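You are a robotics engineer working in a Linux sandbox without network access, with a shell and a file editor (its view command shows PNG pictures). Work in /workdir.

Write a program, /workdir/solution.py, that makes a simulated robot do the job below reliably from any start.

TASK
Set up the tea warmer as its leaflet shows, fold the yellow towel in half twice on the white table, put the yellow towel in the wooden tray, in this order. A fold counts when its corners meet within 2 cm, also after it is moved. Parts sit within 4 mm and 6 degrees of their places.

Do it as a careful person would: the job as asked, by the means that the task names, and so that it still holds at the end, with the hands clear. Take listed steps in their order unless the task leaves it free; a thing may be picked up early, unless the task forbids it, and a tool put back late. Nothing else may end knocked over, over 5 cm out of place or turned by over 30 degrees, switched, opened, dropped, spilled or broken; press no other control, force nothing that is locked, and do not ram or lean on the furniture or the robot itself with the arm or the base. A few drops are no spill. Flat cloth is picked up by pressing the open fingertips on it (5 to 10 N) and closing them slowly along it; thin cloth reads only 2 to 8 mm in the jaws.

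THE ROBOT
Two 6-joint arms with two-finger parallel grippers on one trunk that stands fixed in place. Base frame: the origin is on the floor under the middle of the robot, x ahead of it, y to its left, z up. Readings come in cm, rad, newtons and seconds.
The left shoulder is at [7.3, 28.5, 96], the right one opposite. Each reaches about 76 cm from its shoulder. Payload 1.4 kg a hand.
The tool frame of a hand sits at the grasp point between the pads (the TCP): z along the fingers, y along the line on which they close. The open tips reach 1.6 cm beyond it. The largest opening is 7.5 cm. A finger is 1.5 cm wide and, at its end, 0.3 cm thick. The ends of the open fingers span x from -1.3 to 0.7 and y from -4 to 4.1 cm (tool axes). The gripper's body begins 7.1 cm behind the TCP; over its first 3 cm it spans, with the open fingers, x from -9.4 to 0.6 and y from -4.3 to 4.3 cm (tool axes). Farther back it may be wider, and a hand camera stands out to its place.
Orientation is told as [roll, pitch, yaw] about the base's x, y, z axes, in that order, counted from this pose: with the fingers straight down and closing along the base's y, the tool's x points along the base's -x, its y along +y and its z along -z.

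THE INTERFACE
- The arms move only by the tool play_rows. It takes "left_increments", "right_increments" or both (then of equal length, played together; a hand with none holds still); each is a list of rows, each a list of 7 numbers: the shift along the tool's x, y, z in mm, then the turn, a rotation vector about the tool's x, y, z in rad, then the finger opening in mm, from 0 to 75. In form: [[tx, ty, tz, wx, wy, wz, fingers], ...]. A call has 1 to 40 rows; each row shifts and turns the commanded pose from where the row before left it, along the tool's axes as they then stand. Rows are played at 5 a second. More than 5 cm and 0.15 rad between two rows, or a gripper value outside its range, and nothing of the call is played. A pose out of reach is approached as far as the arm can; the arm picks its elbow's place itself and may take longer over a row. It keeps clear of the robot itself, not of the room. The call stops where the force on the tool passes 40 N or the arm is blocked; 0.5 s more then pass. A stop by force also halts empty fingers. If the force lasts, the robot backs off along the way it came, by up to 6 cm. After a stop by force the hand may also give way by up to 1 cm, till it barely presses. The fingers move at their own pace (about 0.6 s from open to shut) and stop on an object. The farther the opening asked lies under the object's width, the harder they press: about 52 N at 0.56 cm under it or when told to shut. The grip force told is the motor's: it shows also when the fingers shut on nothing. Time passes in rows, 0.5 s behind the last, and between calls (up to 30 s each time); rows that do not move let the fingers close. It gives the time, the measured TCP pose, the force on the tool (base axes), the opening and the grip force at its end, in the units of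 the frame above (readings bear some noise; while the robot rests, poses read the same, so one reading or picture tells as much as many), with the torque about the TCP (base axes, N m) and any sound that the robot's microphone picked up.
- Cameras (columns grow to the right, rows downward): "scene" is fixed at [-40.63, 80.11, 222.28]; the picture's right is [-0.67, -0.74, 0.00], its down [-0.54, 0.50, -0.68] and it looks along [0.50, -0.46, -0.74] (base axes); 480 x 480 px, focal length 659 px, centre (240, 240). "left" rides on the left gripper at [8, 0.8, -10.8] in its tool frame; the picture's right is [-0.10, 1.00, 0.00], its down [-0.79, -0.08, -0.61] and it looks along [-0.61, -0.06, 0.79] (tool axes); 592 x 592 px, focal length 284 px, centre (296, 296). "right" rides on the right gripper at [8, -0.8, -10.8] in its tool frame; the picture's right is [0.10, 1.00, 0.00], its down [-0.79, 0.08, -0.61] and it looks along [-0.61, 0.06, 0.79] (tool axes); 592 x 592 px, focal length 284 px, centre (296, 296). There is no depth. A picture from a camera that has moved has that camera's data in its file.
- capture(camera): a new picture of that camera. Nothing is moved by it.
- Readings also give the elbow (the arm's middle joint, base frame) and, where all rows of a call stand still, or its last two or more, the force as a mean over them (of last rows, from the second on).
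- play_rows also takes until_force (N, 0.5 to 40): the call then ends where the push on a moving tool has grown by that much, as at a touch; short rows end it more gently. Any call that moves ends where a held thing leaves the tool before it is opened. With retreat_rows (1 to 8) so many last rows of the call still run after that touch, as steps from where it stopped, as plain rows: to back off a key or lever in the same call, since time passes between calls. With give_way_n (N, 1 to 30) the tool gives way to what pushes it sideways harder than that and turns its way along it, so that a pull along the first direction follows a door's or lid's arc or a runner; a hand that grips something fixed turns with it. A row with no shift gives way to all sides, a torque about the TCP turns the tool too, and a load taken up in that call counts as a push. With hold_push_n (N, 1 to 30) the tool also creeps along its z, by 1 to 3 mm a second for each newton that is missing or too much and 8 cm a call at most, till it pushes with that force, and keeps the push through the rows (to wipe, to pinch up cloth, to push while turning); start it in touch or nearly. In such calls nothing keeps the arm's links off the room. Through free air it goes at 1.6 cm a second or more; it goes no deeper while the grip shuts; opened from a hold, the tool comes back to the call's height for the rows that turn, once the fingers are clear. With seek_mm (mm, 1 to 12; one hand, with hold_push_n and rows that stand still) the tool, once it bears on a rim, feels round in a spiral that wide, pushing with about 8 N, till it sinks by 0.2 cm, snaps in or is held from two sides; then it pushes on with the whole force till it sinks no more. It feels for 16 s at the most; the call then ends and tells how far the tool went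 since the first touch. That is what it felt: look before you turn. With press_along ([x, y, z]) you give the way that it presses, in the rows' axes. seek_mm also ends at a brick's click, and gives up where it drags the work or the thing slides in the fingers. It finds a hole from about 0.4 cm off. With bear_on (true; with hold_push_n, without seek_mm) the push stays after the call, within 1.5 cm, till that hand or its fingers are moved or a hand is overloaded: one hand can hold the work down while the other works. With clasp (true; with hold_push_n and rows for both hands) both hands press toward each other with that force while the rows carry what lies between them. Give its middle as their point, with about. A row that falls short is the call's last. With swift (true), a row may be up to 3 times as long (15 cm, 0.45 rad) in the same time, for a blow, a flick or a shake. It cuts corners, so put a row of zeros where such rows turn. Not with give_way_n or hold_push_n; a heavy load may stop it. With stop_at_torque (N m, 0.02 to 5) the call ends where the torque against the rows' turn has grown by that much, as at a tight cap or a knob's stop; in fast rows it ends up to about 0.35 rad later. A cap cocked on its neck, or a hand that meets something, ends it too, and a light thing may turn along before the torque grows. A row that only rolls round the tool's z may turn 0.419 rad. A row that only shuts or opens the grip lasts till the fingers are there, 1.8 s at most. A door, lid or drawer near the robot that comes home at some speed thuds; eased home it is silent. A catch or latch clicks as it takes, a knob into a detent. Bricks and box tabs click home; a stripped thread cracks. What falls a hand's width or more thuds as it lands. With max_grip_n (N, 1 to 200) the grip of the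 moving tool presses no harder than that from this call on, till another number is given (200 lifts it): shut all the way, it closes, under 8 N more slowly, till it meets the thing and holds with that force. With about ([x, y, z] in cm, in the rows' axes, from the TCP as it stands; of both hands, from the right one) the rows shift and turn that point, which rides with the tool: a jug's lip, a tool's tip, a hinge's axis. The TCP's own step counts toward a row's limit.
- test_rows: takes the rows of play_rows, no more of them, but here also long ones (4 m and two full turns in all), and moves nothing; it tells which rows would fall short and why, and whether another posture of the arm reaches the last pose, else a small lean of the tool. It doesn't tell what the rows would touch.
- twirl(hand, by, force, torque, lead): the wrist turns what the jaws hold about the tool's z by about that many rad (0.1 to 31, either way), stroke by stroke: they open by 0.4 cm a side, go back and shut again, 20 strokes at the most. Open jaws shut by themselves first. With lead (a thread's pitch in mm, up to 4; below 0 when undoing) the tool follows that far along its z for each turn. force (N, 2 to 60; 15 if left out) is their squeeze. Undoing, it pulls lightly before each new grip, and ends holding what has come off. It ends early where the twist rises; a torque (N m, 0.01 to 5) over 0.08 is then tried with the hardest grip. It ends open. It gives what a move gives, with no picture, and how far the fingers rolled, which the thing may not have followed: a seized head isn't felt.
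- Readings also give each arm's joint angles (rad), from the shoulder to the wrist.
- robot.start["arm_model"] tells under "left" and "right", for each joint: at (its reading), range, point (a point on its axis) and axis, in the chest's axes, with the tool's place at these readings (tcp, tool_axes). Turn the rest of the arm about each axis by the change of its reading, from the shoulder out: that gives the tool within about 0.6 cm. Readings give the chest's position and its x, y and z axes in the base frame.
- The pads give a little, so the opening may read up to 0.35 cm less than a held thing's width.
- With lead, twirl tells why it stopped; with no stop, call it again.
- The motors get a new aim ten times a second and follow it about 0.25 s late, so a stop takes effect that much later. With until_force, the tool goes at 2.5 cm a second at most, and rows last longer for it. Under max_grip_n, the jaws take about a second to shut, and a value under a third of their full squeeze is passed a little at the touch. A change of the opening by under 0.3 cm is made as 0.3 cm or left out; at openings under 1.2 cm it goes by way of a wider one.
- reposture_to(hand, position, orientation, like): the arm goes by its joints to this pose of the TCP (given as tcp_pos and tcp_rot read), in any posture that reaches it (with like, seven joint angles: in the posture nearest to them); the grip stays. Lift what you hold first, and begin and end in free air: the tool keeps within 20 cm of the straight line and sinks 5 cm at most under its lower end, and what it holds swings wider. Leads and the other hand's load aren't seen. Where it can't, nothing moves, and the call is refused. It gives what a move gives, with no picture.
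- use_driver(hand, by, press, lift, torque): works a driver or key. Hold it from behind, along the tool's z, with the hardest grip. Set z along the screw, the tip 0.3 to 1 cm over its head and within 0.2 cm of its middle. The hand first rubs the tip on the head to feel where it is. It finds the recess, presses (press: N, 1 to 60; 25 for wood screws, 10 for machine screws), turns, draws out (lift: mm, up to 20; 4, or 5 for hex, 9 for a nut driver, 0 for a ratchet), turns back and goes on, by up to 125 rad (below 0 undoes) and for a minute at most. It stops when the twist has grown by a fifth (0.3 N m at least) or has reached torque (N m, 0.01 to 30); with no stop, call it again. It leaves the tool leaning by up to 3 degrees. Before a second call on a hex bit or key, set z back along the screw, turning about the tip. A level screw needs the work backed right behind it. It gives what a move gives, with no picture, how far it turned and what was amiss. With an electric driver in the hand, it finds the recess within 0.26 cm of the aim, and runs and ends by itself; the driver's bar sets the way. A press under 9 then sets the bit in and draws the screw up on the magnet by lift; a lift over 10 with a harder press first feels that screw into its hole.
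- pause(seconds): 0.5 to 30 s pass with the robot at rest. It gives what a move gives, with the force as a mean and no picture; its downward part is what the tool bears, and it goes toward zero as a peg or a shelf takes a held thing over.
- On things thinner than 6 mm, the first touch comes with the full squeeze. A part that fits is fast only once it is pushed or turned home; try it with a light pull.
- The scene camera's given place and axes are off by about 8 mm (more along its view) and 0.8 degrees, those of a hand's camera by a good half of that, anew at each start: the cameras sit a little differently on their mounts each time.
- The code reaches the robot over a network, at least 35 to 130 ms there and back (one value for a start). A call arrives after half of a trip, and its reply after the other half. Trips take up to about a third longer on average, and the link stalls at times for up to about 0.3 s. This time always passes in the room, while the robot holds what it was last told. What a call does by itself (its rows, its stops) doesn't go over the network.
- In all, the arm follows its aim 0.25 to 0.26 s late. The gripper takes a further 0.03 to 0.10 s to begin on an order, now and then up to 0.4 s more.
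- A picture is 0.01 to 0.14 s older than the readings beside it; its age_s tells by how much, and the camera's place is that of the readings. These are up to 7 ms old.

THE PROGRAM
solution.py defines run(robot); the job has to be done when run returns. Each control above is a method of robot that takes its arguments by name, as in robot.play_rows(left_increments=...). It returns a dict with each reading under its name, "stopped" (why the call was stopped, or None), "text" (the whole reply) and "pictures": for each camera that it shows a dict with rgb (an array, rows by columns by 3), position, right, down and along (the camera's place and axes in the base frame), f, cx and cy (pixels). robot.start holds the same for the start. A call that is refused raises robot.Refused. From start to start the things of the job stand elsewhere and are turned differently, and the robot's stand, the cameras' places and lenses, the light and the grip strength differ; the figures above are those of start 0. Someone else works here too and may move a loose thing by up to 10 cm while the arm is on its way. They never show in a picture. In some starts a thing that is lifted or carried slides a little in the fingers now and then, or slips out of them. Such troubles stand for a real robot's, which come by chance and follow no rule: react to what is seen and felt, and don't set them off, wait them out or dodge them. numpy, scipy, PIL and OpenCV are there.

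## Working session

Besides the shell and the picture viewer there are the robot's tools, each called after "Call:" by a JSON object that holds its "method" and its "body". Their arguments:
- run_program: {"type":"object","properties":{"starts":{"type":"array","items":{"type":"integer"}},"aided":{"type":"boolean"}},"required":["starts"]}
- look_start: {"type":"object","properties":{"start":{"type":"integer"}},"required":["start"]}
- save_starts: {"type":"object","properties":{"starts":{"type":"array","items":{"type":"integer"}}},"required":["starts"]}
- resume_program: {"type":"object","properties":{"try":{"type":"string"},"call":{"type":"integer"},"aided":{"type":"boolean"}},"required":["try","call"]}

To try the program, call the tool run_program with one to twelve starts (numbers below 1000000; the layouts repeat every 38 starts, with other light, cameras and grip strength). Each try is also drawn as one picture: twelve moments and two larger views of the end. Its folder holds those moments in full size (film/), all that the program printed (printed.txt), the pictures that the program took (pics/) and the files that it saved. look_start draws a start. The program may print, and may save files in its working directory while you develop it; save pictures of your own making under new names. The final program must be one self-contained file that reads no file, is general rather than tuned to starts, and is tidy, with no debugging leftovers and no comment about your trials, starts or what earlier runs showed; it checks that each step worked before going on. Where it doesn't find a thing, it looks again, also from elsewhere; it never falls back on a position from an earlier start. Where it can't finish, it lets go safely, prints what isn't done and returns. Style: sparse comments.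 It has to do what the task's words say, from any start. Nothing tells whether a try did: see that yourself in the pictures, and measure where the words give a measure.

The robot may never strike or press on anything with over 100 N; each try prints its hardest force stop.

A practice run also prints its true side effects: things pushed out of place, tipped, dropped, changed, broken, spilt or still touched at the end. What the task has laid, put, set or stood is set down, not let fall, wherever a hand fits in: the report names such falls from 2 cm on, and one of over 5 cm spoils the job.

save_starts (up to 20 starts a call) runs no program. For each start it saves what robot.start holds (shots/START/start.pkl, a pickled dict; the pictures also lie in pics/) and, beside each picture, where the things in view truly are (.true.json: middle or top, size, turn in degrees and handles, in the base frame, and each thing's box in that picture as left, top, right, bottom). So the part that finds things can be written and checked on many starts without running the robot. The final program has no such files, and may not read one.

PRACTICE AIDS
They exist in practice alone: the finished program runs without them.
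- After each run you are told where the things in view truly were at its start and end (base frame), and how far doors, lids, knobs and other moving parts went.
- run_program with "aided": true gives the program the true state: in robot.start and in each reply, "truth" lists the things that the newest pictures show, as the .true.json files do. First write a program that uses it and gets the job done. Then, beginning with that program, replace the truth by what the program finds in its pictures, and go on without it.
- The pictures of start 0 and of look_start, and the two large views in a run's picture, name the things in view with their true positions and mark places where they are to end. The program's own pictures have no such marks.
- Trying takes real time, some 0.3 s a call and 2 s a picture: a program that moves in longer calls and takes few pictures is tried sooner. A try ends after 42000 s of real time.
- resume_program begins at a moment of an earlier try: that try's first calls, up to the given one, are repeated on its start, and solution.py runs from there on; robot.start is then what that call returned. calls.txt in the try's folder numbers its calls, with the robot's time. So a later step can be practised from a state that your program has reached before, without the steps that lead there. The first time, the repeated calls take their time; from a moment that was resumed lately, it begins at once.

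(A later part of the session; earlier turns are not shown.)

View /workdir/view/m.png

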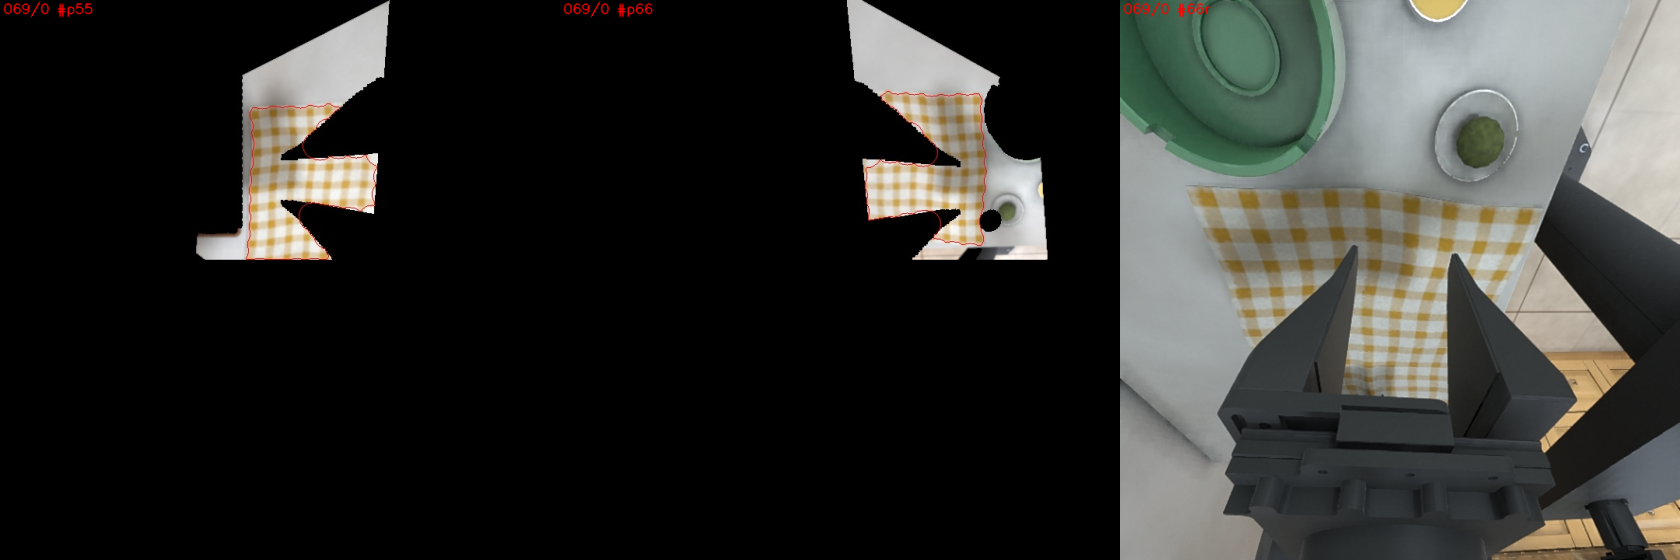

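```bash
cd /workdir && ls && wc -l src/*.py dev/*.py && cat src/g_towel.py
```

```text
__pycache__
dev
pics
runs
shots
solution.py
src
start0
tools
view
   228 src/a_core.py
   180 src/b_shapes.py
   409 src/c_vision.py
   142 src/d_motion.py
   318 src/e_tea.py
    99 src/f_cloth.py
   481 src/g_towel.py
     9 dev/a1.py
    13 dev/a2.py
    17 dev/a3.py
    29 dev/a4.py
    32 dev/b1.py
    23 dev/b2.py
    14 dev/c1.py
    16 dev/c2.py
    20 dev/f1.py
    42 dev/f2.py
   177 dev/fit0.py
    24 dev/g1.py
    10 dev/g2.py
    18 dev/g3.py
    19 dev/g4.py
    19 dev/g5.py
    23 dev/g6.py
    24 dev/g7.py
    39 dev/lab.py
    34 dev/lib0.py
    65 dev/rec.py
    12 dev/t1.py
    28 dev/t2.py
    15 dev/t3.py
    23 dev/t4.py
    21 dev/x1.py
    48 dev/x10.py
    71 dev/x11.py
    40 dev/x12.py
    19 dev/x13.py
    19 dev/x14.py
    12 dev/x15.py
    17 dev/x16.py
    21 dev/x17.py
    11 dev/x2.py
    21 dev/x3.py
    22 dev/x4.py
    19 dev/x5.py
    30 dev/x6.py
    14 dev/x7.py
     8 dev/x8.py
    44 dev/x9.py
    28 dev/x_simple.py
  3067 total


# ---------------------------------------------------------------- the towel

TOWEL_SEARCH_POSES = [(42, 28, 101, 0, 20), (44, 16, 98, -25, 25), (38, 2, 98, -30, 15), (38, 34, 96, 25, 15),
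                      (48, 40, 98, 10, 30), (30, 20, 100, 0, 0)]
PRESS = 9
WIDE, NARROW = 4.8, 2.4  # the stroke of the jaws that pushes up a ridge


def tip_pose(tip, *angles):
    return aim(tip - aim(0, *angles)[:3, :3] @ FINGERTIP, *angles)


def sidelong(tip, yaw, lean, roll, opening=0.0):
    """Pose of a hand that is rolled toward its left, by the tip of the lower finger."""
    R = Rot.from_euler('yxz', [-lean, -roll, yaw], degrees=True).as_matrix() @ DOWNWARD
    return pose(tip - R @ (FINGERTIP + [0, opening and opening / 2 + 0.15, 0]), R)


def tip_of(arm):
    return apply(arm.pose, FINGERTIP)


def on_table(p, height=0.0):
    return np.r_[p[:2], TABLE + height]


def bearing_of(v):
    return np.degrees(np.arctan2(v[1], v[0]))


def leftward(v):
    return v[::-1] * [-1, 1]


def ordered(corners):
    return corners[[np.argmax(corners @ way) for way in ((-1, 1), (-1, -1), (1, -1), (1, 1))]]


class Sheet:
    """The towel as it was surveyed, and where it lies now."""

    def __init__(self, plan, corners, height):
        self.plan, self.height = plan, height
        self.origin = self.middle = corners.mean(0)
        self.outline, self.angle = corners - self.origin, 0.0

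    def place(self, offsets):
        return self.middle + turned(offsets, self.angle)

    def follow(self, plan):
        patch = grid(*np.ptp(self.outline, axis=0)[:, None] * [-0.5, 0.5] + [-4, 4], 0.7)
        middle, angle, likeness = self.plan.match(plan, self.origin, patch, self.middle, self.angle, BY_OUTLINE)
        log('RESULT located', middle.round(1), round(angle, 1), round(likeness, 2))
        if likeness > 0.75:
            self.middle, self.angle = middle, angle
        return likeness > 0.75

    def spot(self, plan, offset, guess, bearing):
        """Where the check pattern shows that point of the sheet to be."""
        patch = turned(grid((-3, 7), (-9, 9), 0.4), bearing)
        point, angle, likeness = self.plan.match(plan, self.origin + offset, patch, guess, self.angle, BY_PATTERN)
        log('   match', point - guess, round(angle - self.angle, 1), round(likeness, 2))
        return point


class Towel:
    def __init__(self, worker):
        self.worker, self.world, self.tray = worker, worker.world, worker.things['tray']
        self.left, self.right = worker.arms
        self.corners = self.sheet = None
        self.brink = MAP_ORIGIN[0]  # nearer than this, cloth may hang over the table's edge
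        self.roll = {arm: 0.0 for arm in worker.arms}

    # -- seeing

    def plan(self, arm, view, height):
        hiding = [thing for thing in self.world.known() if thing.colour != 'white']
        plan = Plan(view, self.world.rendering(view, arm, hiding)[1] == 0, TABLE + height, self.brink)
        debug_plan(self, plan)
        return plan

    def see(self, arm, height=0.15):
        view = self.worker.look(arm)
        if arm is self.left and (self.tray.pose is None or self.tray in view.lost and view.sizes[self.tray] > 60):
            self.world.find(view, arm, self.tray, (25, 0), (78, 68))
        return self.plan(arm, view, height)

    def find(self):
        arm, largest_area = self.left, 0
        for distance, yaw in ((42, -45), (34, -20)):
            self.worker.travel(arm, self.worker.viewpoint(arm, self.worker.things['warmer'].pose[:3, 3] + 7 * UP, distance, yaw))
            self.worker.look(arm)
        for count, (x, y, z, yaw, lean) in enumerate(TOWEL_SEARCH_POSES):
            if count >= 4 and self.tray.pose is not None and self.corners is not None:
                return
            self.worker.travel(arm, aim((x, y, z), yaw, lean))
            plan = self.see(arm)
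            arm.opening = 0.0
            if plan.cloth.sum() > max(largest_area, 3000):
                self.corners, largest_area = plan.box(), plan.cloth.sum()
        if self.tray.pose is None or self.corners is None:
            raise Failed('cannot find the ' + ('tray' if self.tray.pose is None else 'towel'))

    def survey(self, height=0.15, tries=3):
        """Measures the towel's outline from above."""
        arm = self.left
        arm.opening = 0.0
        for yaw in (0, -20, 20)[:tries]:
            self.worker.travel(arm, self.worker.overview(arm, np.insert(self.corners, 2, TABLE, axis=1), yaw))
            plan = self.see(arm, height)
            if plan.cloth.sum() < 3000:
                self.find()
                continue
            self.corners = plan.box()
            corners = [plan.corner(self.corners, i) for i in range(4)]
            if all(corner is not None for corner in corners):
                self.corners = np.array(corners)
                debug_corners(self, 'survey')
                return plan
        debug_corners(self, 'rough')
        return plan

    def locate(self, arm):
        sheet, arm.opening = self.sheet, 0.0
        for distance, yaw in ((32, -45), (38, -20), (38, -70)):
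            self.worker.travel(arm, self.worker.viewpoint(arm, on_table(sheet.middle + [2, 0]), distance, yaw * arm.sign))
            if sheet.follow(self.see(arm, sheet.height)):
                return
        raise Failed('lost sight of the towel')

    # -- handling

    def lean_for(self, arm, point, yaw, least=0):
        """The least lean with which the fingertips get there."""
        leans = np.arange(least, 41, 4)
        room = arm.room([tip_pose(on_table(point, 1), yaw, lean) for lean in leans])
        return leans[np.argmax(np.r_[room[:-1], 1] > 0.08)]

    def hand_at(self, arm, point, height, yaw, least=0):
        return arm.within_reach([tip_pose(on_table(point, height), yaw, self.lean_for(arm, point, yaw, least))], FINGERTIP)[0]

    def press(self, arm, at, force=PRESS):
        worker, options = self.worker, dict(hold_push_n=force, press_along=(-at[2, :3]).tolist())
        worker.move(arm, raised(at, 2.2), 2.5)
        worker.settle(arm, raised(at, 0.9), 0.15, 0.4, 3)
        worker.jaws(arm, *[arm.opening] * 10, **options)
        slopes = [arm.pose[2, 1]]
        for _ in range(2):  # the push rolls the soft wrist, and one fingertip would not bear
            slope = arm.pose[2, 1] - np.radians(self.roll[arm])
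            if abs(slope) > 0.004:
                level = nudged(arm.reading @ pose(FINGERTIP), np.r_[0, 0, 0, np.cross(UP, arm.pose[:3, 1]) * slope]) @ pose(-FINGERTIP)
                worker.play({arm: rows_between(arm.reading, [level] * 2, [arm.opening] * 2, [2, 3])}, **options)
                slopes.append(arm.pose[2, 1])
        log('   press', arm.side, self.worker.robot.n, (tip_of(arm) - apply(at, FINGERTIP)).round(1), 'slope', np.degrees(slopes).round(1), arm.force[2])

    def ease(self, arms, height=0.2):
        """The arms are soft: this takes the push off till the fingertips are just clear."""
        clear = {arm: arm.pose[2, 3] + height for arm in arms}
        for _ in range(10):
            low = [arm for arm in arms if arm.pose[2, 3] < clear[arm]]
            if not low:
                return
            self.worker.follow({arm: [raised(arm.pose, max(0.35, arm.force[2] / 4 - 1))] for arm in low}, 1.0)

    def slide_jaws(self, arms, opening, pace=3, drift=np.zeros(3)):
        """Sets the jaws slowly, while the hand shifts by the drift for each cm that they close."""
        for _ in range(3):
            count, rows = max(int(pace * max(abs(arm.width - opening) for arm in arms)), 1), {}
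            for arm in arms:
                arm.opening, widths = opening, np.r_[np.linspace(arm.width, opening, count + 1), [opening] * 3]
                steps = np.outer(-np.diff(widths), drift @ arm.pose[:3, :3])
                rows[arm] = (10 * np.c_[steps, 0 * steps, widths[1:]]).tolist()
            if not self.worker.play(rows, max_grip_n=200):
                return

    def carry(self, paths, speed):
        stopped = self.worker.follow({arm: arm.within_reach(path, FINGERTIP) for arm, path in paths.items()}, speed)
        for arm in paths:
            debug_picture(self, arm)
        debug_hang(self, list(paths), stopped)

    def slide(self, arm, goal, angle, near=2.0, straight=7.0):
        """Slides and turns the towel on the table under the fingertips."""
        worker, sheet = self.worker, self.sheet
        for _ in range(6):
            if norm(goal - sheet.middle) < near and abs(angle - sheet.angle) < straight:
                return
            shift, swing = goal - sheet.middle, np.clip(1.1 * (angle - sheet.angle), -60, 60)
            point, arm.opening = sheet.middle + shift * (0.8 if abs(swing) < 10 else 0), 7.0
            yaw = arm.bearing(point) - swing / 2
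            lean = max(self.lean_for(arm, point, yaw), self.lean_for(arm, point + shift, yaw + swing))
            start = self.hand_at(arm, point, sheet.height, yaw, lean)
            worker.travel(arm, raised(start, 4))
            self.press(arm, start, 4 + abs(swing) / 16)
            tip, move = arm.pose @ pose(FINGERTIP), np.r_[shift * 1.1, 0, 0, 0, np.radians(swing)]
            worker.follow({arm: arm.within_reach([nudged(tip, move * s) @ pose(-FINGERTIP) for s in (0.25, 0.5, 0.75, 1)], FINGERTIP)}, 1.0)
            debug_picture(self, arm)
            worker.lift(arm, 6)
            sheet.middle, sheet.angle = sheet.middle + shift, sheet.angle + swing * 0.72
            self.locate(arm)
            result(self, 'slid %d' % swing)

    def lay(self, grips, way, length, end, floors, trail=1.2, stretch=0.0, tilt=35):
        """Trails the hanging cloth down that way, so that the hands' middle ends at that place."""
        axis, starts = np.cross(UP, np.r_[way, 0]), {arm: T @ pose(FINGERTIP) for arm, T in grips.items()}
        here = np.mean([T[:2, 3] for T in starts.values()], axis=0)

        def hand(arm, share, height):
            shift = end - way * trail * length * (1 - share) - here + stretch * unit(starts[arm][:2, 3] - here)
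            return nudged(starts[arm], np.r_[shift, height + floors[arm] * share, axis * np.radians(tilt * share)]) @ pose(-FINGERTIP)

        self.carry({arm: [shifted(hand(arm, 0, length + 5.5), np.r_[-3 * way, 0])] for arm in grips}, 1.8)
        angles = np.radians((0, 20, 40, 55, 70, 90))
        self.carry({arm: [hand(arm, np.sin(a), 1.0 + (length - 0.5) * np.cos(a)) for a in angles] for arm in grips}, 1.0)

    def let_go(self, arms, forward, sweep=2.5, opening=3.0):
        """Opens the fingers and brushes the ridge over as they leave."""
        self.slide_jaws(arms, opening, 1)
        steps = np.c_[np.outer((sweep - 1, sweep, sweep + 1), forward), (0.3, 1.3, 5.0)]
        self.carry({arm: [shifted(arm.pose, step) for step in steps] for arm in arms}, 1.0)

    def press_on(self, arm, offset, bearing, bias):
        """Presses the open fingertips on either side of a point of the sheet."""
        sheet, arm.opening = self.sheet, WIDE
        self.worker.travel(arm, self.hand_at(arm, sheet.place(offset), 9, bearing + sheet.angle))
        plan = self.see(arm, sheet.height)
        sheet.follow(plan)
        point = sheet.spot(plan, offset, sheet.place(offset), bearing)
        self.worker.move(arm, self.hand_at(arm, point, 3, bearing + sheet.angle))
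        point = sheet.spot(self.glance(arm)[0], offset, point, bearing)
        self.press(arm, self.hand_at(arm, point + bias, sheet.height, bearing + sheet.angle))
        return point

    def glance(self, arm):
        return self.plan(arm, self.worker.picture(arm), self.sheet.height), tip_of(arm)[:2]

    def lopsided(self, arm, before, point):
        """How much more cloth has come in since an earlier glance under the finger along the tool's y than under the other."""
        plan, tip = self.glance(arm)
        amounts = []
        for outward in np.outer((1, -1), unit(arm.pose[:2, 1])):
            place = before.match(plan, point, turned(grid((3.5, 10), (-4, 4), 0.3), bearing_of(outward)), tip, 0, BY_PATTERN)[0]
            amounts.append((tip - place) @ outward)
        log('RESULT fed', arm.side, round(self.roll[arm], 1), np.array(amounts))
        return amounts[0] - amounts[1]

    def seat(self, arm, offset, bearing):
        """Presses on the sheet, till the place is right and a short stroke of the jaws shows that both fingertips bear."""
        gain, last, bias = 1.0, 0.0, np.zeros(2)
        for _ in range(8):
            point = self.press_on(arm, offset, bearing, bias)
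            plan, tip = self.glance(arm)
            miss = self.sheet.spot(plan, offset, point, bearing) - tip
            log('RESULT miss', arm.side, miss, bias)
            if abs(miss @ arm.pose[:2, 1]) > 0.45:
                bias = np.clip(bias + 0.7 * miss, -1, 1)
            else:
                self.slide_jaws([arm], WIDE - 0.9)
                slip = np.clip(self.lopsided(arm, plan, tip) / 0.9, -1, 1)
                if abs(slip) < 0.4:
                    return plan, tip
                self.slide_jaws([arm], WIDE)
                gain *= 0.6 if slip * last < 0 else 1
                self.roll[arm], last = self.roll[arm] + gain * slip, slip
            self.worker.lift(arm, 6)
        raise Failed('cannot get a hold on the towel')

    def gather(self, offsets, bearing):
        """Pushes up a ridge between two points of the sheet, and grips it at both."""
        arms = list(offsets)
        for _ in range(3):
            before = {arm: self.seat(arm, offsets[arm], bearing - 90 * arm.sign) for arm in arms}
            self.slide_jaws(arms, NARROW)
            slips = {arm: self.lopsided(arm, *before[arm]) for arm in arms}
            if max(map(abs, slips.values())) < 0.7:
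                self.ease(arms)
                self.slide_jaws(arms, 0.0)
                log('RESULT held', [arm.width for arm in arms])
                return
            self.slide_jaws(arms, WIDE)
            for arm in arms:
                self.roll[arm] += 0.3 * slips[arm]
                self.worker.lift(arm, 6)
        raise Failed('cannot gather the towel')

    def rim(self, x):
        """The point of the inner edge of the tray's right wall at that x, and the way into the tray."""
        inward = heading(wrap(yaw_of(self.tray.pose), 180) + 90)[:2]
        point = self.tray.pose[:2, 3] - 9.9 * inward
        return point - leftward(inward) * (x - point[0]) / inward[1], inward

    def first_fold(self, inset=2.0, jut=2.9):
        """Both hands gather a ridge across the middle, lift it and lay the hanging towel down toward the robot."""
        worker, arms = self.worker, self.worker.arms
        sheet = self.sheet = Sheet(self.survey(), self.corners, 0.15)
        self.brink, C = self.corners[:2, 0].min() - 4, sheet.outline
        side, half = (C[0] + C[3]) / 2, norm(C[3] + C[2] - C[1] - C[0]) / 4
        offsets, bearing = {arm: arm.sign * (side - inset * unit(side)) for arm in arms}, bearing_of(side) - 90
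        for pull in np.arange(0, 9.5, 0.5):
            goal = sheet.middle - [pull, 0]
            poses = [self.hand_at(arm, goal + offsets[arm], z, bearing - 90 * arm.sign) for arm in arms for z in (0, 5)]
            if self.world.clearance(poses, 5.0).min() > 1.3 and min(-T[2, 2] for T in poses) > 0.88:
                break
        self.slide(self.left, goal, 0)
        self.gather(offsets, bearing)
        grips, left = {arm: arm.pose for arm in arms}, unit(tip_of(self.left)[:2] - tip_of(self.right)[:2])
        forward, crease = -leftward(left), max(self.brink + 5, self.tray.pose[0, 3] - 16)
        end = self.rim(crease + half / 2)[0] + left * (jut - norm(side)) - forward * (half / 2 - 2)
        self.carry({arm: [raised(T, z) for z in (0.6 * half, half + 3)] for arm, T in grips.items()}, 1.8)
        self.lay(grips, -forward, half - 2, end, {self.left: 2.5, self.right: 0}, stretch=0.4)
        self.let_go(arms, -forward, 1.5, 2.0)
        self.corners = end + np.array([(0, 1), (0, -1), (1, -1), (1, 1)]) * [half, norm(side)] @ np.array([forward, left]) - 2 * forward
        worker.park(self.right)

    def strip(self):
        """The once folded towel's corners, taken from the part that lies flat."""
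        plan = self.survey(0.4, 1)
        point, inward = self.rim(self.corners[:, 0].mean())
        plan.cloth &= (map_points(np.moveaxis(np.indices(MAP_SHAPE), 0, -1)) - point) @ inward < -9
        C = plan.box()
        left = unit(C[0] + C[3] - C[1] - C[2])
        C[[0, 3]] += np.outer((point - C[[0, 3]]) @ inward / (left @ inward), left)
        log('   strip', C.ravel().round(1), truth_of(self)[0][:, :2].ravel())
        return C

    def tab(self, corner):
        """Looks down on the end that juts over the tray's rim: the x of its open corner, and how far it juts."""
        arm = self.left
        point, inward = self.rim(corner - 1.5)
        self.worker.travel(arm, self.hand_at(arm, point - 3.5 * inward, 7, bearing_of(inward) - 180))
        view = self.worker.look(arm, self.tray)
        (point, inward), along, across = self.rim(corner), np.arange(-12, 5, 0.1), np.arange(0, 5, 0.1)
        places = point - along[:, None, None] * leftward(inward) + across[:, None] * inward
        u = view.project(np.insert(places, 2, TABLE + 2.3, axis=-1))[0]
        r, g, b = cv2.split(cv2.remap(view.image, (u - 0.5).astype(np.float32), None, cv2.INTER_LINEAR))
        cloth = r - g - 0.55 * ((r + g) / 2 - b) < 0.025 * (r + g + b)
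        cv2.imwrite('tab.png', np.uint8(cloth) * 255)
        juts = 0.1 * cloth.sum(1)
        end = along[np.argmax(np.r_[((juts < 0.5) & (along > -5))[:-1], True])]
        jut = np.median(juts[abs(along - end + 7) < 1.2])
        log('RESULT tab', round(corner + end, 1), round(jut, 1), 'true', truth_of(self)[0][[0, 3], 0], (truth_of(self)[0][[0, 3], :2] - point) @ inward, truth_of(self)[0][[0, 3], 2] - 74)
        return corner + end, jut

    def scoop(self, x, jut, lean, opening=3.6):
        """Slips one finger under the end that lies on the tray's rim, and grips both layers. Gives the depth of the grip."""
        worker, arm = self.worker, self.left

        def hand(u, z):
            point, inward = self.rim(x)
            return sidelong(on_table(point + u * inward, z), bearing_of(inward) - 90, lean, 50, opening)

        arm.opening, stop = opening, np.clip(jut - 1.6, 0.7, 1.4)
        worker.travel(arm, hand(jut + 4, 7))
        worker.look(arm, self.tray)
        worker.move(arm, hand(jut + 1.5, 3))
        worker.settle(arm, hand(jut + 1.5, 1.0), 0.2, 0.15)
        worker.follow({arm: [hand(stop, 1.0), hand(stop, 2.3)]}, 0.5)
        debug_picture(self, arm)
        self.slide_jaws([arm], 0.0, 2)
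        log('RESULT scooped', arm.width, round(jut - stop + 1.15, 1), (truth_of(self)[0][[0, 3]] - tip_of(arm)).ravel().round(1))
        return jut - stop + 1.15

    def overhang(self, arm, forward, hold, guess):
        """How far beyond the fingertips the held flap will end, by its stripes right under the camera."""
        sheet, (plan, tip) = self.sheet, (self.see(arm, 1.3), tip_of(arm)[:2])
        C, back = sheet.outline, (tip - apply(arm.pose, arm.mount[:3, 3])[:2]) @ forward
        left = unit(C[0] + C[3])
        point, angle = C[0] + hold * unit(C[3] - C[0]) - (back + guess) * left, bearing_of(forward) - bearing_of(left)
        place, turn_, likeness = sheet.plan.match(plan, sheet.origin + point, grid((-2, 5), (-3.5, 3.5), 0.25), tip - back * forward, angle, BY_PATTERN)
        beyond = (place + turned(C[0] - point, angle) - tip) @ forward
        log('RESULT overhang', round(guess, 1), round(beyond, 2), (place - tip + back * forward).round(2), round(turn_ - angle), round(likeness, 2), 'back', round(back, 1))
        return beyond if likeness > 0.4 else guess

    def second_fold(self, hold=7.8, h=9, lag=45, roll=15, extra=1.4, land=1.5, sweep=4.5, aside=-1.3, stroke=1.6, stroke2=2.3):
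        """The left hand takes the end off the rim and carries it over to the other end."""
        worker, arm, C = self.worker, self.left, self.strip()
        corner, jut = self.tab(C[3, 0] - 1)
        corner = (corner + C[3, 0]) / 2 if abs(corner - C[3, 0]) < 2 else C[3, 0]  # it may lie tucked under
        forward, across = unit(C[1] + C[2] - C[0] - C[3]), unit(C[1] - C[2])
        yaw, leans = bearing_of(forward) + 90, np.arange(20, 37, 4)
        room = arm.room([sidelong(on_table(C[2] + hold * across, 4), yaw, lean, roll) for lean in leans])
        lean = leans[np.argmax(np.r_[room[:-1], 1] > 0.06)]

        def hand(point, ahead, z, roll=lag):
            return sidelong(on_table(point + ahead * forward, z), yaw, lean, roll)

        flap = self.scoop(corner - hold, jut, min(lean, 32)) + extra
        start = tip_of(arm)[:2]
        self.carry({arm: [hand(start, *step) for step in ((0, 6), (2, h - 1), (6, h), (16, h - 1))]}, 1.5)
        seen = self.see(arm, 0.4).corner(C, 2, 6.0)
        log('RESULT far corner', lean, C[2] - truth_of(self)[0][2, :2], seen is not None and seen - truth_of(self)[0][2, :2])
        end = (C[2] if seen is None else seen) + (hold + aside) * across
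        self.carry({arm: [hand(end, -flap - 5, 4.5), hand(end, -flap - 1.8, 2.3)]}, 1.0)
        flap = self.overhang(arm, forward, hold + aside, flap)
        goal = end - forward * (flap - 0.1)
        self.carry({arm: [hand(goal, -0.2, 2.3)]}, 0.5)
        self.carry({arm: [hand(goal, 0, 2.1, roll), hand(goal, 0, land, roll)]}, 1.0)
        tip = tip_of(arm)
        self.let_go([arm], forward, sweep)
        log('RESULT landed', (tip - on_table(goal)).round(1), (truth_of(self)[0] - tip)[:, :2].ravel().round(1))
        result(self, 'released')
        arm.opening, edge = 0.0, end - (hold + aside - 2) * across
        self.carry({arm: [hand(edge, ahead, z, roll + 15) for ahead, z in ((-1, 7), (-8, 6), (-7, stroke + 0.3), (0.5, stroke), (1.5, 6))]}, 1.2)
        result(self, 'stroked')
        edge = edge + across * (norm(C[1] - C[2]) - 6)
        self.carry({arm: [hand(edge, ahead, z, roll + 15) for ahead, z in ((-10, 6), (-10, stroke2 + 0.8), (-6, stroke2 + 0.1), (0, stroke2), (1.5, 6))]}, 1.2)
        C[[0, 3]] = (C[[0, 3]] + C[[1, 2]]) / 2
        self.corners = C

    def turn_round(self, push=3):
        """Turns the folded towel's first crease toward the tray: drawn by that side, the layers stay together."""
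        plan = self.survey(0.8, 1)
        sheet = self.sheet = Sheet(plan, self.corners, 0.8)
        C, (point, inward) = self.corners, self.rim(sheet.middle[0])
        arm = min(self.worker.arms, key=lambda arm: norm(sheet.middle - arm.points[0, :2]) - 2 * arm.sign)
        log('RESULT turning', arm.side, sheet.middle, C.ravel().round(1))
        if arm is self.right:
            self.worker.park(self.left)
        goal = sheet.middle + [np.clip(self.tray.pose[0, 3] - sheet.middle[0], -push, push), 0]
        self.slide(arm, goal, wrap(bearing_of(inward) - bearing_of(C[0] + C[1] - C[2] - C[3])), 5, 12)
        self.corners = ordered(sheet.place(sheet.outline))
        if arm is self.right:
            self.worker.park(arm)

    def take(self, inside, opening=3.6, roll=50):
        """Slips one finger along the table under the folded towel's left side, and grips all its layers."""
        worker, arm, C = self.worker, self.left, self.corners
        out, point = unit(C[0] + C[3] - C[1] - C[2]), (C[0] + C[3]) / 2
        arm.opening, yaw = 0.0, bearing_of(out) - 90
        worker.travel(arm, worker.viewpoint(arm, on_table(point - 2 * out), 22, yaw - 90))
        beyond = self.see(arm, 0.8).edge(point, out)
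        if beyond is None:
            return False
        point, arm.opening = point + out * beyond, opening

        def hand(ahead, z):
            return arm.within_reach([sidelong(on_table(point + out * ahead, z), yaw, 15, roll, opening)], FINGERTIP)[0]

        worker.travel(arm, hand(2, 5))
        worker.move(arm, hand(1.2, 2))
        worker.settle(arm, hand(1.2, 0.6), 0.2, 0.3, 2)
        push, T = dict(hold_push_n=2, press_along=(-arm.pose[2, :3]).tolist()), arm.pose
        worker.jaws(arm, *[opening] * 6, **push)
        log('RESULT touched', round(beyond, 1), (arm.pose - T)[:3, 3], arm.force)
        worker.move(arm, shifted(arm.pose, np.r_[-out * (1.2 + inside), 0]), 0.5, **push)
        log('RESULT under', (arm.pose - T)[:3, 3], arm.force)
        debug_picture(self, arm)
        self.ease([arm])
        self.slide_jaws([arm], 0.0, 2)
        log('RESULT taken', arm.width); result(self, 'taken')
        if arm.width < 0.15:
            worker.jaws(arm, opening, opening)
            worker.move(arm, hand(2, 5))
        return arm.width < 1

    def into_tray(self, roll=50, inside=1.8, high=5.5, final=15.5):
        """Draws the folded towel over the rim."""
        arm, lean = self.left, 15
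        for deeper in (0, 0.5, 1.0):
            if self.take(inside + deeper):
                break
            self.survey(0.8)
        else:
            raise Failed('cannot get a hold on the folded towel')
        middle = self.tray.pose[0, 3]
        rim, inward = self.rim(np.clip(tip_of(arm)[0], middle - 1, middle + 1))

        def over(u, z, roll):
            return sidelong(on_table(rim + u * inward, z), bearing_of(inward) - 90, lean, roll)

        self.carry({arm: [raised(arm.pose, 1), over(-7, 3, roll), over(-2, high, roll), over(8, high, roll)]}, 1.2)
        result(self, 'on rim')
        self.carry({arm: [over(final + 0.8, high - 0.5, roll)]}, 1.2)
        result(self, 'inside')
        self.carry({arm: [over(final + 0.2, 3, 25), over(final, 1.8, 20)]}, 1.0)
        self.slide_jaws([arm], 1.6, 1)
        self.carry({arm: [shifted(arm.pose, np.r_[inward * u, z]) for u, z in ((1, 1.5), (3.5, 3.5), (5, 8))]}, 1.0)
        log('RESULT tail', ((truth_of(self)[0][:, :2] - rim) @ inward).round(1), truth_of(self)[0][:, 2] - 74)
        self.corners = self.tray.pose[:2, 3] + turned(np.array([(-9, 8), (-9, -8), (9, -8), (9, 8)]), bearing_of(inward) - 90)
```

```bash
cd /workdir && cat src/f_cloth.py src/d_motion.py
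```

```text
# ---------------------------------------------------------------- seeing the towel

MAP_ORIGIN, MAP_STEP, MAP_SHAPE = np.array([15.0, -45.0]), 0.15, (440, 720)
BY_OUTLINE = (('cloth', 1.0, 6.0), ('cloth', 0.25, 1.5))
BY_PATTERN = (('yellow', 0.2, 2.0), ('yellow', 0.05, 0.5))


def map_points(cells):
    return MAP_ORIGIN + np.asarray(cells) * MAP_STEP


def turned(points, degrees):
    return points @ turn(UP * np.radians(degrees))[:2, :2].T


def disc(radius):
    size = 2 * int(radius / MAP_STEP) + 1
    return cv2.getStructuringElement(cv2.MORPH_ELLIPSE, (size, size))


def morph(mask, operation, radius):
    return cv2.morphologyEx(mask.astype(np.uint8), operation, disc(radius)) > 0


def largest(mask):
    labels = ndimage.label(mask)[0]
    return mask & (labels == np.argmax(np.bincount(labels.ravel(), mask.ravel())))


class Plan:
    """A picture laid on a level plane, rows along x and columns along y, with the towel marked."""

    def __init__(self, view, free, z, brink):
        u, depth = view.project(np.insert(map_points(np.moveaxis(np.indices(MAP_SHAPE), 0, -1)), 2, z, axis=-1))
        self.seen = (depth > 1) & lookup(free, u, False)
        self.image = cv2.GaussianBlur(cv2.remap(view.image, (u - 0.5).astype(np.float32), None, cv2.INTER_LINEAR), (0, 0), 0.8)
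        r, g, b = cv2.split(self.image)
        level = (r + g + b) / 3
        self.seen &= level > 0.2
        self.seen[:int((brink - MAP_ORIGIN[0]) / MAP_STEP)] = False
        yellow, red = (np.where(self.seen, v / (level + 0.05), 1).astype(np.float32) for v in ((r + g) / 2 - b, r - g))
        yellow, red = (v - cv2.erode(cv2.blur(v, (5, 5)), disc(2.2)) for v in (yellow, red))
        other = morph(self.seen & ((red > 0.55 * yellow + 0.08) | (g - r > 0.12 * level)), cv2.MORPH_OPEN, 0.2)
        yellow *= self.seen & ~morph(other, cv2.MORPH_DILATE, 0.4)
        crossings = morph(yellow > 0.36, cv2.MORPH_OPEN, 0.2)
        near = largest(morph(crossings, cv2.MORPH_DILATE, 2.2))
        stripes = morph(near & (yellow > 0.13), cv2.MORPH_OPEN, 0.2)
        self.cloth = largest(morph(morph(stripes, cv2.MORPH_CLOSE, 0.3), cv2.MORPH_CLOSE, 2.5))
        self.yellow = yellow

    def at(self, mask, points):
        cells = np.round((points - MAP_ORIGIN) / MAP_STEP).astype(int)
        return mask[tuple(np.moveaxis(np.clip(cells, 0, np.array(MAP_SHAPE) - 1), -1, 0))]

    def edge(self, point, outward, half=2.0, span=7.0):
        """How far outward of the point the cloth ends; None where that is hidden."""
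        steps = np.arange(-span, span, 0.1)
        lines = point + np.arange(-half, half + 0.1, 0.25)[:, None, None] * outward[::-1] * [1, -1] + steps[:, None] * outward
        cloth, seen = self.at(self.cloth, lines), self.at(self.seen, lines)
        last = len(steps) - 1 - cloth[:, ::-1].argmax(1)
        ends = [steps[j] for i, j in enumerate(last) if j < len(steps) - 6 and seen[i, max(j - 3, 0):j + 6].all()]
        return np.percentile(ends, 70) + 0.05 if len(ends) > 4 else None

    def box(self):
        """Near left, near right, far right and far left corner of the rectangle round the cloth."""
        box = cv2.boxPoints(cv2.minAreaRect(map_points(np.argwhere(self.cloth)).astype(np.float32)))
        return box[[np.argmax(box @ way) for way in ((-1, 1), (-1, -1), (1, -1), (1, 1))]].astype(float)

    def corner(self, corners, i, span=4.0):
        """Corner i of a rough outline as the picture shows it; None where it is hidden."""
        point, axes = corners[i], unit(corners[i] - corners[[i - 1, i - 3]])
        for _ in range(2):
            beyond = [self.edge(point - 2.6 * other, outward, 2.0, span) for outward, other in (axes, axes[::-1])]
            if None in beyond:
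                return None
            point = point + beyond @ axes
        return point

    def match(self, other, point, patch, guess, angle, stages):
        """Finds a patch round the point in another plan: the point's place there, the turn and the likeness."""
        patch = patch[self.at(self.seen, point + patch)]
        for layer, step, swing in stages:
            pattern, best = self.at(getattr(self, layer), point + patch), 0.0
            shifts = guess + step * np.array(list(product(range(-7, 8), repeat=2)))
            for trial in angle + swing * np.arange(-3, 4):
                points = shifts[:, None] + turned(patch, trial)
                seen = other.at(other.seen, points)
                count = seen.sum(1, keepdims=True)
                a, b = (seen * (v - (seen * v).sum(1, keepdims=True) / (count + 1e-9)) for v in (pattern, other.at(getattr(other, layer), points)))
                likeness = (a * b).sum(1) / (norm(a, axis=1) * norm(b, axis=1) + 1e-9) * (count[:, 0] > 0.2 * len(patch))
                if likeness.max() > best:
                    guess, angle, best = shifts[likeness.argmax()], trial, likeness.max()
        return guess, angle, best


def grid(xs, ys, step):
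    return np.array(list(product(np.arange(*xs, step), np.arange(*ys, step))))


# ---------------------------------------------------------------- moving and looking

class Worker:
    def __init__(self, robot):
        self.robot = robot
        self.left, self.right = self.arms = [Arm(robot.start, side) for side in ('left', 'right')]
        self.world = World(self.arms)
        self.things = self.world.things

    def play(self, rows, **options):
        reply = self.robot.play_rows(**{arm.side + '_increments': r for arm, r in rows.items()}, **options)
        for arm in self.arms:
            before = arm.q
            arm.read(reply)
            if arm in rows:
                self.world.arm_moved(arm, before)
        stopped = reply['stopped'] or ('short' if len(rows) > 1 and 'out of reach' in reply['text'] else None)
        if any(arm.held and (arm.width < 0.7 * arm.held or 'left the tool' in (stopped or '')) for arm in self.arms):
            raise Slipped
        return stopped

    def follow(self, paths, speed=4.0, **options):
        """Moves each arm through its list of poses, all in step. Gives the reason if the move was stopped."""
        paths = {arm: arm.commands(path) for arm, path in paths.items()}
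        lengths = [[max(norm(g[:3]) / speed, norm(g[3:]) / min(0.12, 0.05 * speed)) for g in map(gap, [arm.reading] + path, path)]
                   for arm, path in paths.items()]
        counts = np.max(lengths, axis=0).astype(int) + 1
        rows = {arm: rows_between(arm.reading, path, [arm.opening] * len(path), counts) for arm, path in paths.items()}
        for first in range(0, counts.sum(), 40):
            stopped = self.play({arm: r[first:first + 40] for arm, r in rows.items()}, **options)
            if stopped:
                return stopped
        return None

    def reaches(self, arm, T):
        rows = rows_between(arm.reading, arm.commands([raised(T, 3), raised(T, -0.3)]), [arm.opening] * 2, [1, 1])
        return 'row 2' not in self.robot.test_rows(**{arm.side + '_increments': rows})['text']

    def move(self, arm, T, speed=2.0, **options):
        return self.follow({arm: [T]}, speed, **options)

    def settle(self, arm, T, across=0.15, height=0.15, tries=4):
        """Trims the tool onto T. The last stretch always leads down, so that the joints' friction acts the same way."""
        for _ in range(tries):
            miss = gap(arm.pose, T)
            if norm(miss[:2]) < across and abs(miss[2]) < height and norm(miss[3:]) < 0.015:
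                return
            bob = miss[2] > -0.5 and (miss[2] > height or norm(miss[:2]) > 0.25)
            self.follow({arm: [raised(T, 0.9), T] if bob else [T]}, 0.6)

    def lift(self, arm, height, speed=1.5):
        self.move(arm, arm.within_reach([raised(arm.pose, height)])[0], speed)

    def jaws(self, arm, *openings, **options):
        arm.opening, arm.held, arm.thing = openings[-1], None, None
        return self.play({arm: [[0, 0, 0, 0, 0, 0, float(10 * w)] for w in openings]}, **options)

    def travel(self, arm, T):
        """Goes up, across and down to T, no higher than needed to pass the parts."""
        start, opening, held = arm.pose, max(arm.opening, arm.width), arm.thing
        for height in max(start[2, 3], T[2, 3]) + np.arange(0, 24, 1.5):
            over = [raised(start, height - start[2, 3]), raised(T, height - T[2, 3])]
            across = arm.within_reach(over[:1] + between(*over))
            if self.world.clearance(across, opening, held=held).min() > (2.4 if arm.load else 1.7):
                break
        path = across[:1] * 2 + across[2:-1:2] + across[-1:] * 2 + [T]
        stopped = self.follow({arm: path}, 2.5 if held else 4.9)
        log('   travel', arm.side, T[:3, 3], round(hand_yaw(T)), 'height', round(height, 1), 'miss', gap(arm.pose, T)[:3])
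        return stopped

    def picture(self, arm):
        view = View(self.robot.capture(camera=arm.side)['pictures'][arm.side], arm.white)
        arm.white = view.white
        if arm.mount is None:
            mount, quality = camera_mount(view, arm.reading, arm.width)
            log('   mount', arm.side, mount[:3, 3], quality)
            arm.mount = mount
        view.pose = arm.pose @ arm.mount
        return view

    def look(self, arm, *watched):
        """Fits all known parts in a new picture. Watched parts may have shifted a little."""
        world, view = self.world, self.picture(arm)
        for thing in watched:
            world.loosen(thing, 0.12)
        before = world.snapshot()
        met = world.fit(view, arm, world.known(), rough=True)
        view.edges_before = view.edges
        view.sizes = {thing: len(E) for thing, E in view.edges.items()}
        view.lost = [thing for thing in met if met[thing] < (0.6 if thing in watched else 0.45)]
        if view.lost:
            world.restore(before)
            for thing in sorted(view.lost, key=view.sizes.get, reverse=True):
                if view.sizes[thing] < 20:
                    break
                world.loosen(thing, 0.8)
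                share = world.fit(view, arm, world.trusted(view, thing), True).get(thing, 0)
                log('     wide', thing.name, round(met[thing], 2), round(share, 2))
                if share > 0.65:
                    view.lost.remove(thing)
                    found = thing.pose
                world.restore(before)
                if thing not in view.lost:
                    thing.pose = found
                    world.loosen(thing, 0.8)
                    before = world.snapshot()
            view.lost = [thing for thing in view.lost if met[thing] < 0.45]
            met = world.fit(view, arm, world.trusted(view))
        view.met = met
        debug_look(self, arm, view)
        return view

    def easiest(self, arm, poses, cost):
        cost = np.array(cost) + 1000 * (arm.room(poses) < 0.05) + 500 * (arm.body_room(poses) < 0.8)
        order = np.argsort(cost)[:30]
        cost[order] += 300 * (self.world.clearance([poses[i] for i in order], 7.5) < 1.5)
        return poses[order[cost[order].argmin()]]

    def viewpoint(self, arm, target, distance=24.0, yaw=0.0):
        """A pose from which the hand's camera sees the target clear of the fingers."""
        ahead = apply(arm.mount, distance * unit(np.array([0.0, -0.5, 1.0])))
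        choices = [(y, lean) for y in range(-75, 76, 15) for lean in range(-10, 46, 5)]
        poses = [aim(target - aim(0, y, lean)[:3, :3] @ ahead, y, lean) for y, lean in choices]
        return self.easiest(arm, poses, [abs(y - yaw) / 4 + abs(lean - 5) for y, lean in choices])

    def overview(self, arm, points, yaw=0.0):
        """A pose from which the hand's camera sees all the points clear of the shut fingers, closely and steeply."""
        poses, cost = [], []
        for y, lean, distance, row in product(range(-60, 31, 15), range(0, 41, 10), range(22, 50, 4), (-0.5, -0.4, -0.3)):
            R = aim(0, y, lean)[:3, :3]
            T = pose(points.mean(0) - R @ apply(arm.mount, distance * unit(np.array([0.0, row, 1.0]))), R)
            X = apply(inv(T @ arm.mount), points)
            u, v = X[:, :2].T / X[:, 2]
            if T[2, 3] > TABLE + 8 and abs(u).max() < 0.9 and v.min() > -0.92 and (v - 0.6 * abs(u)).max() < -0.17:
                poses.append(T)
                cost.append(abs(y - yaw) / 4 + abs(lean - 10) / 4 + distance / 2)
        return self.easiest(arm, poses, cost)

    def park(self, arm):
        self.travel(arm, aim((27, arm.sign * 40, 99), 0, 10))
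```

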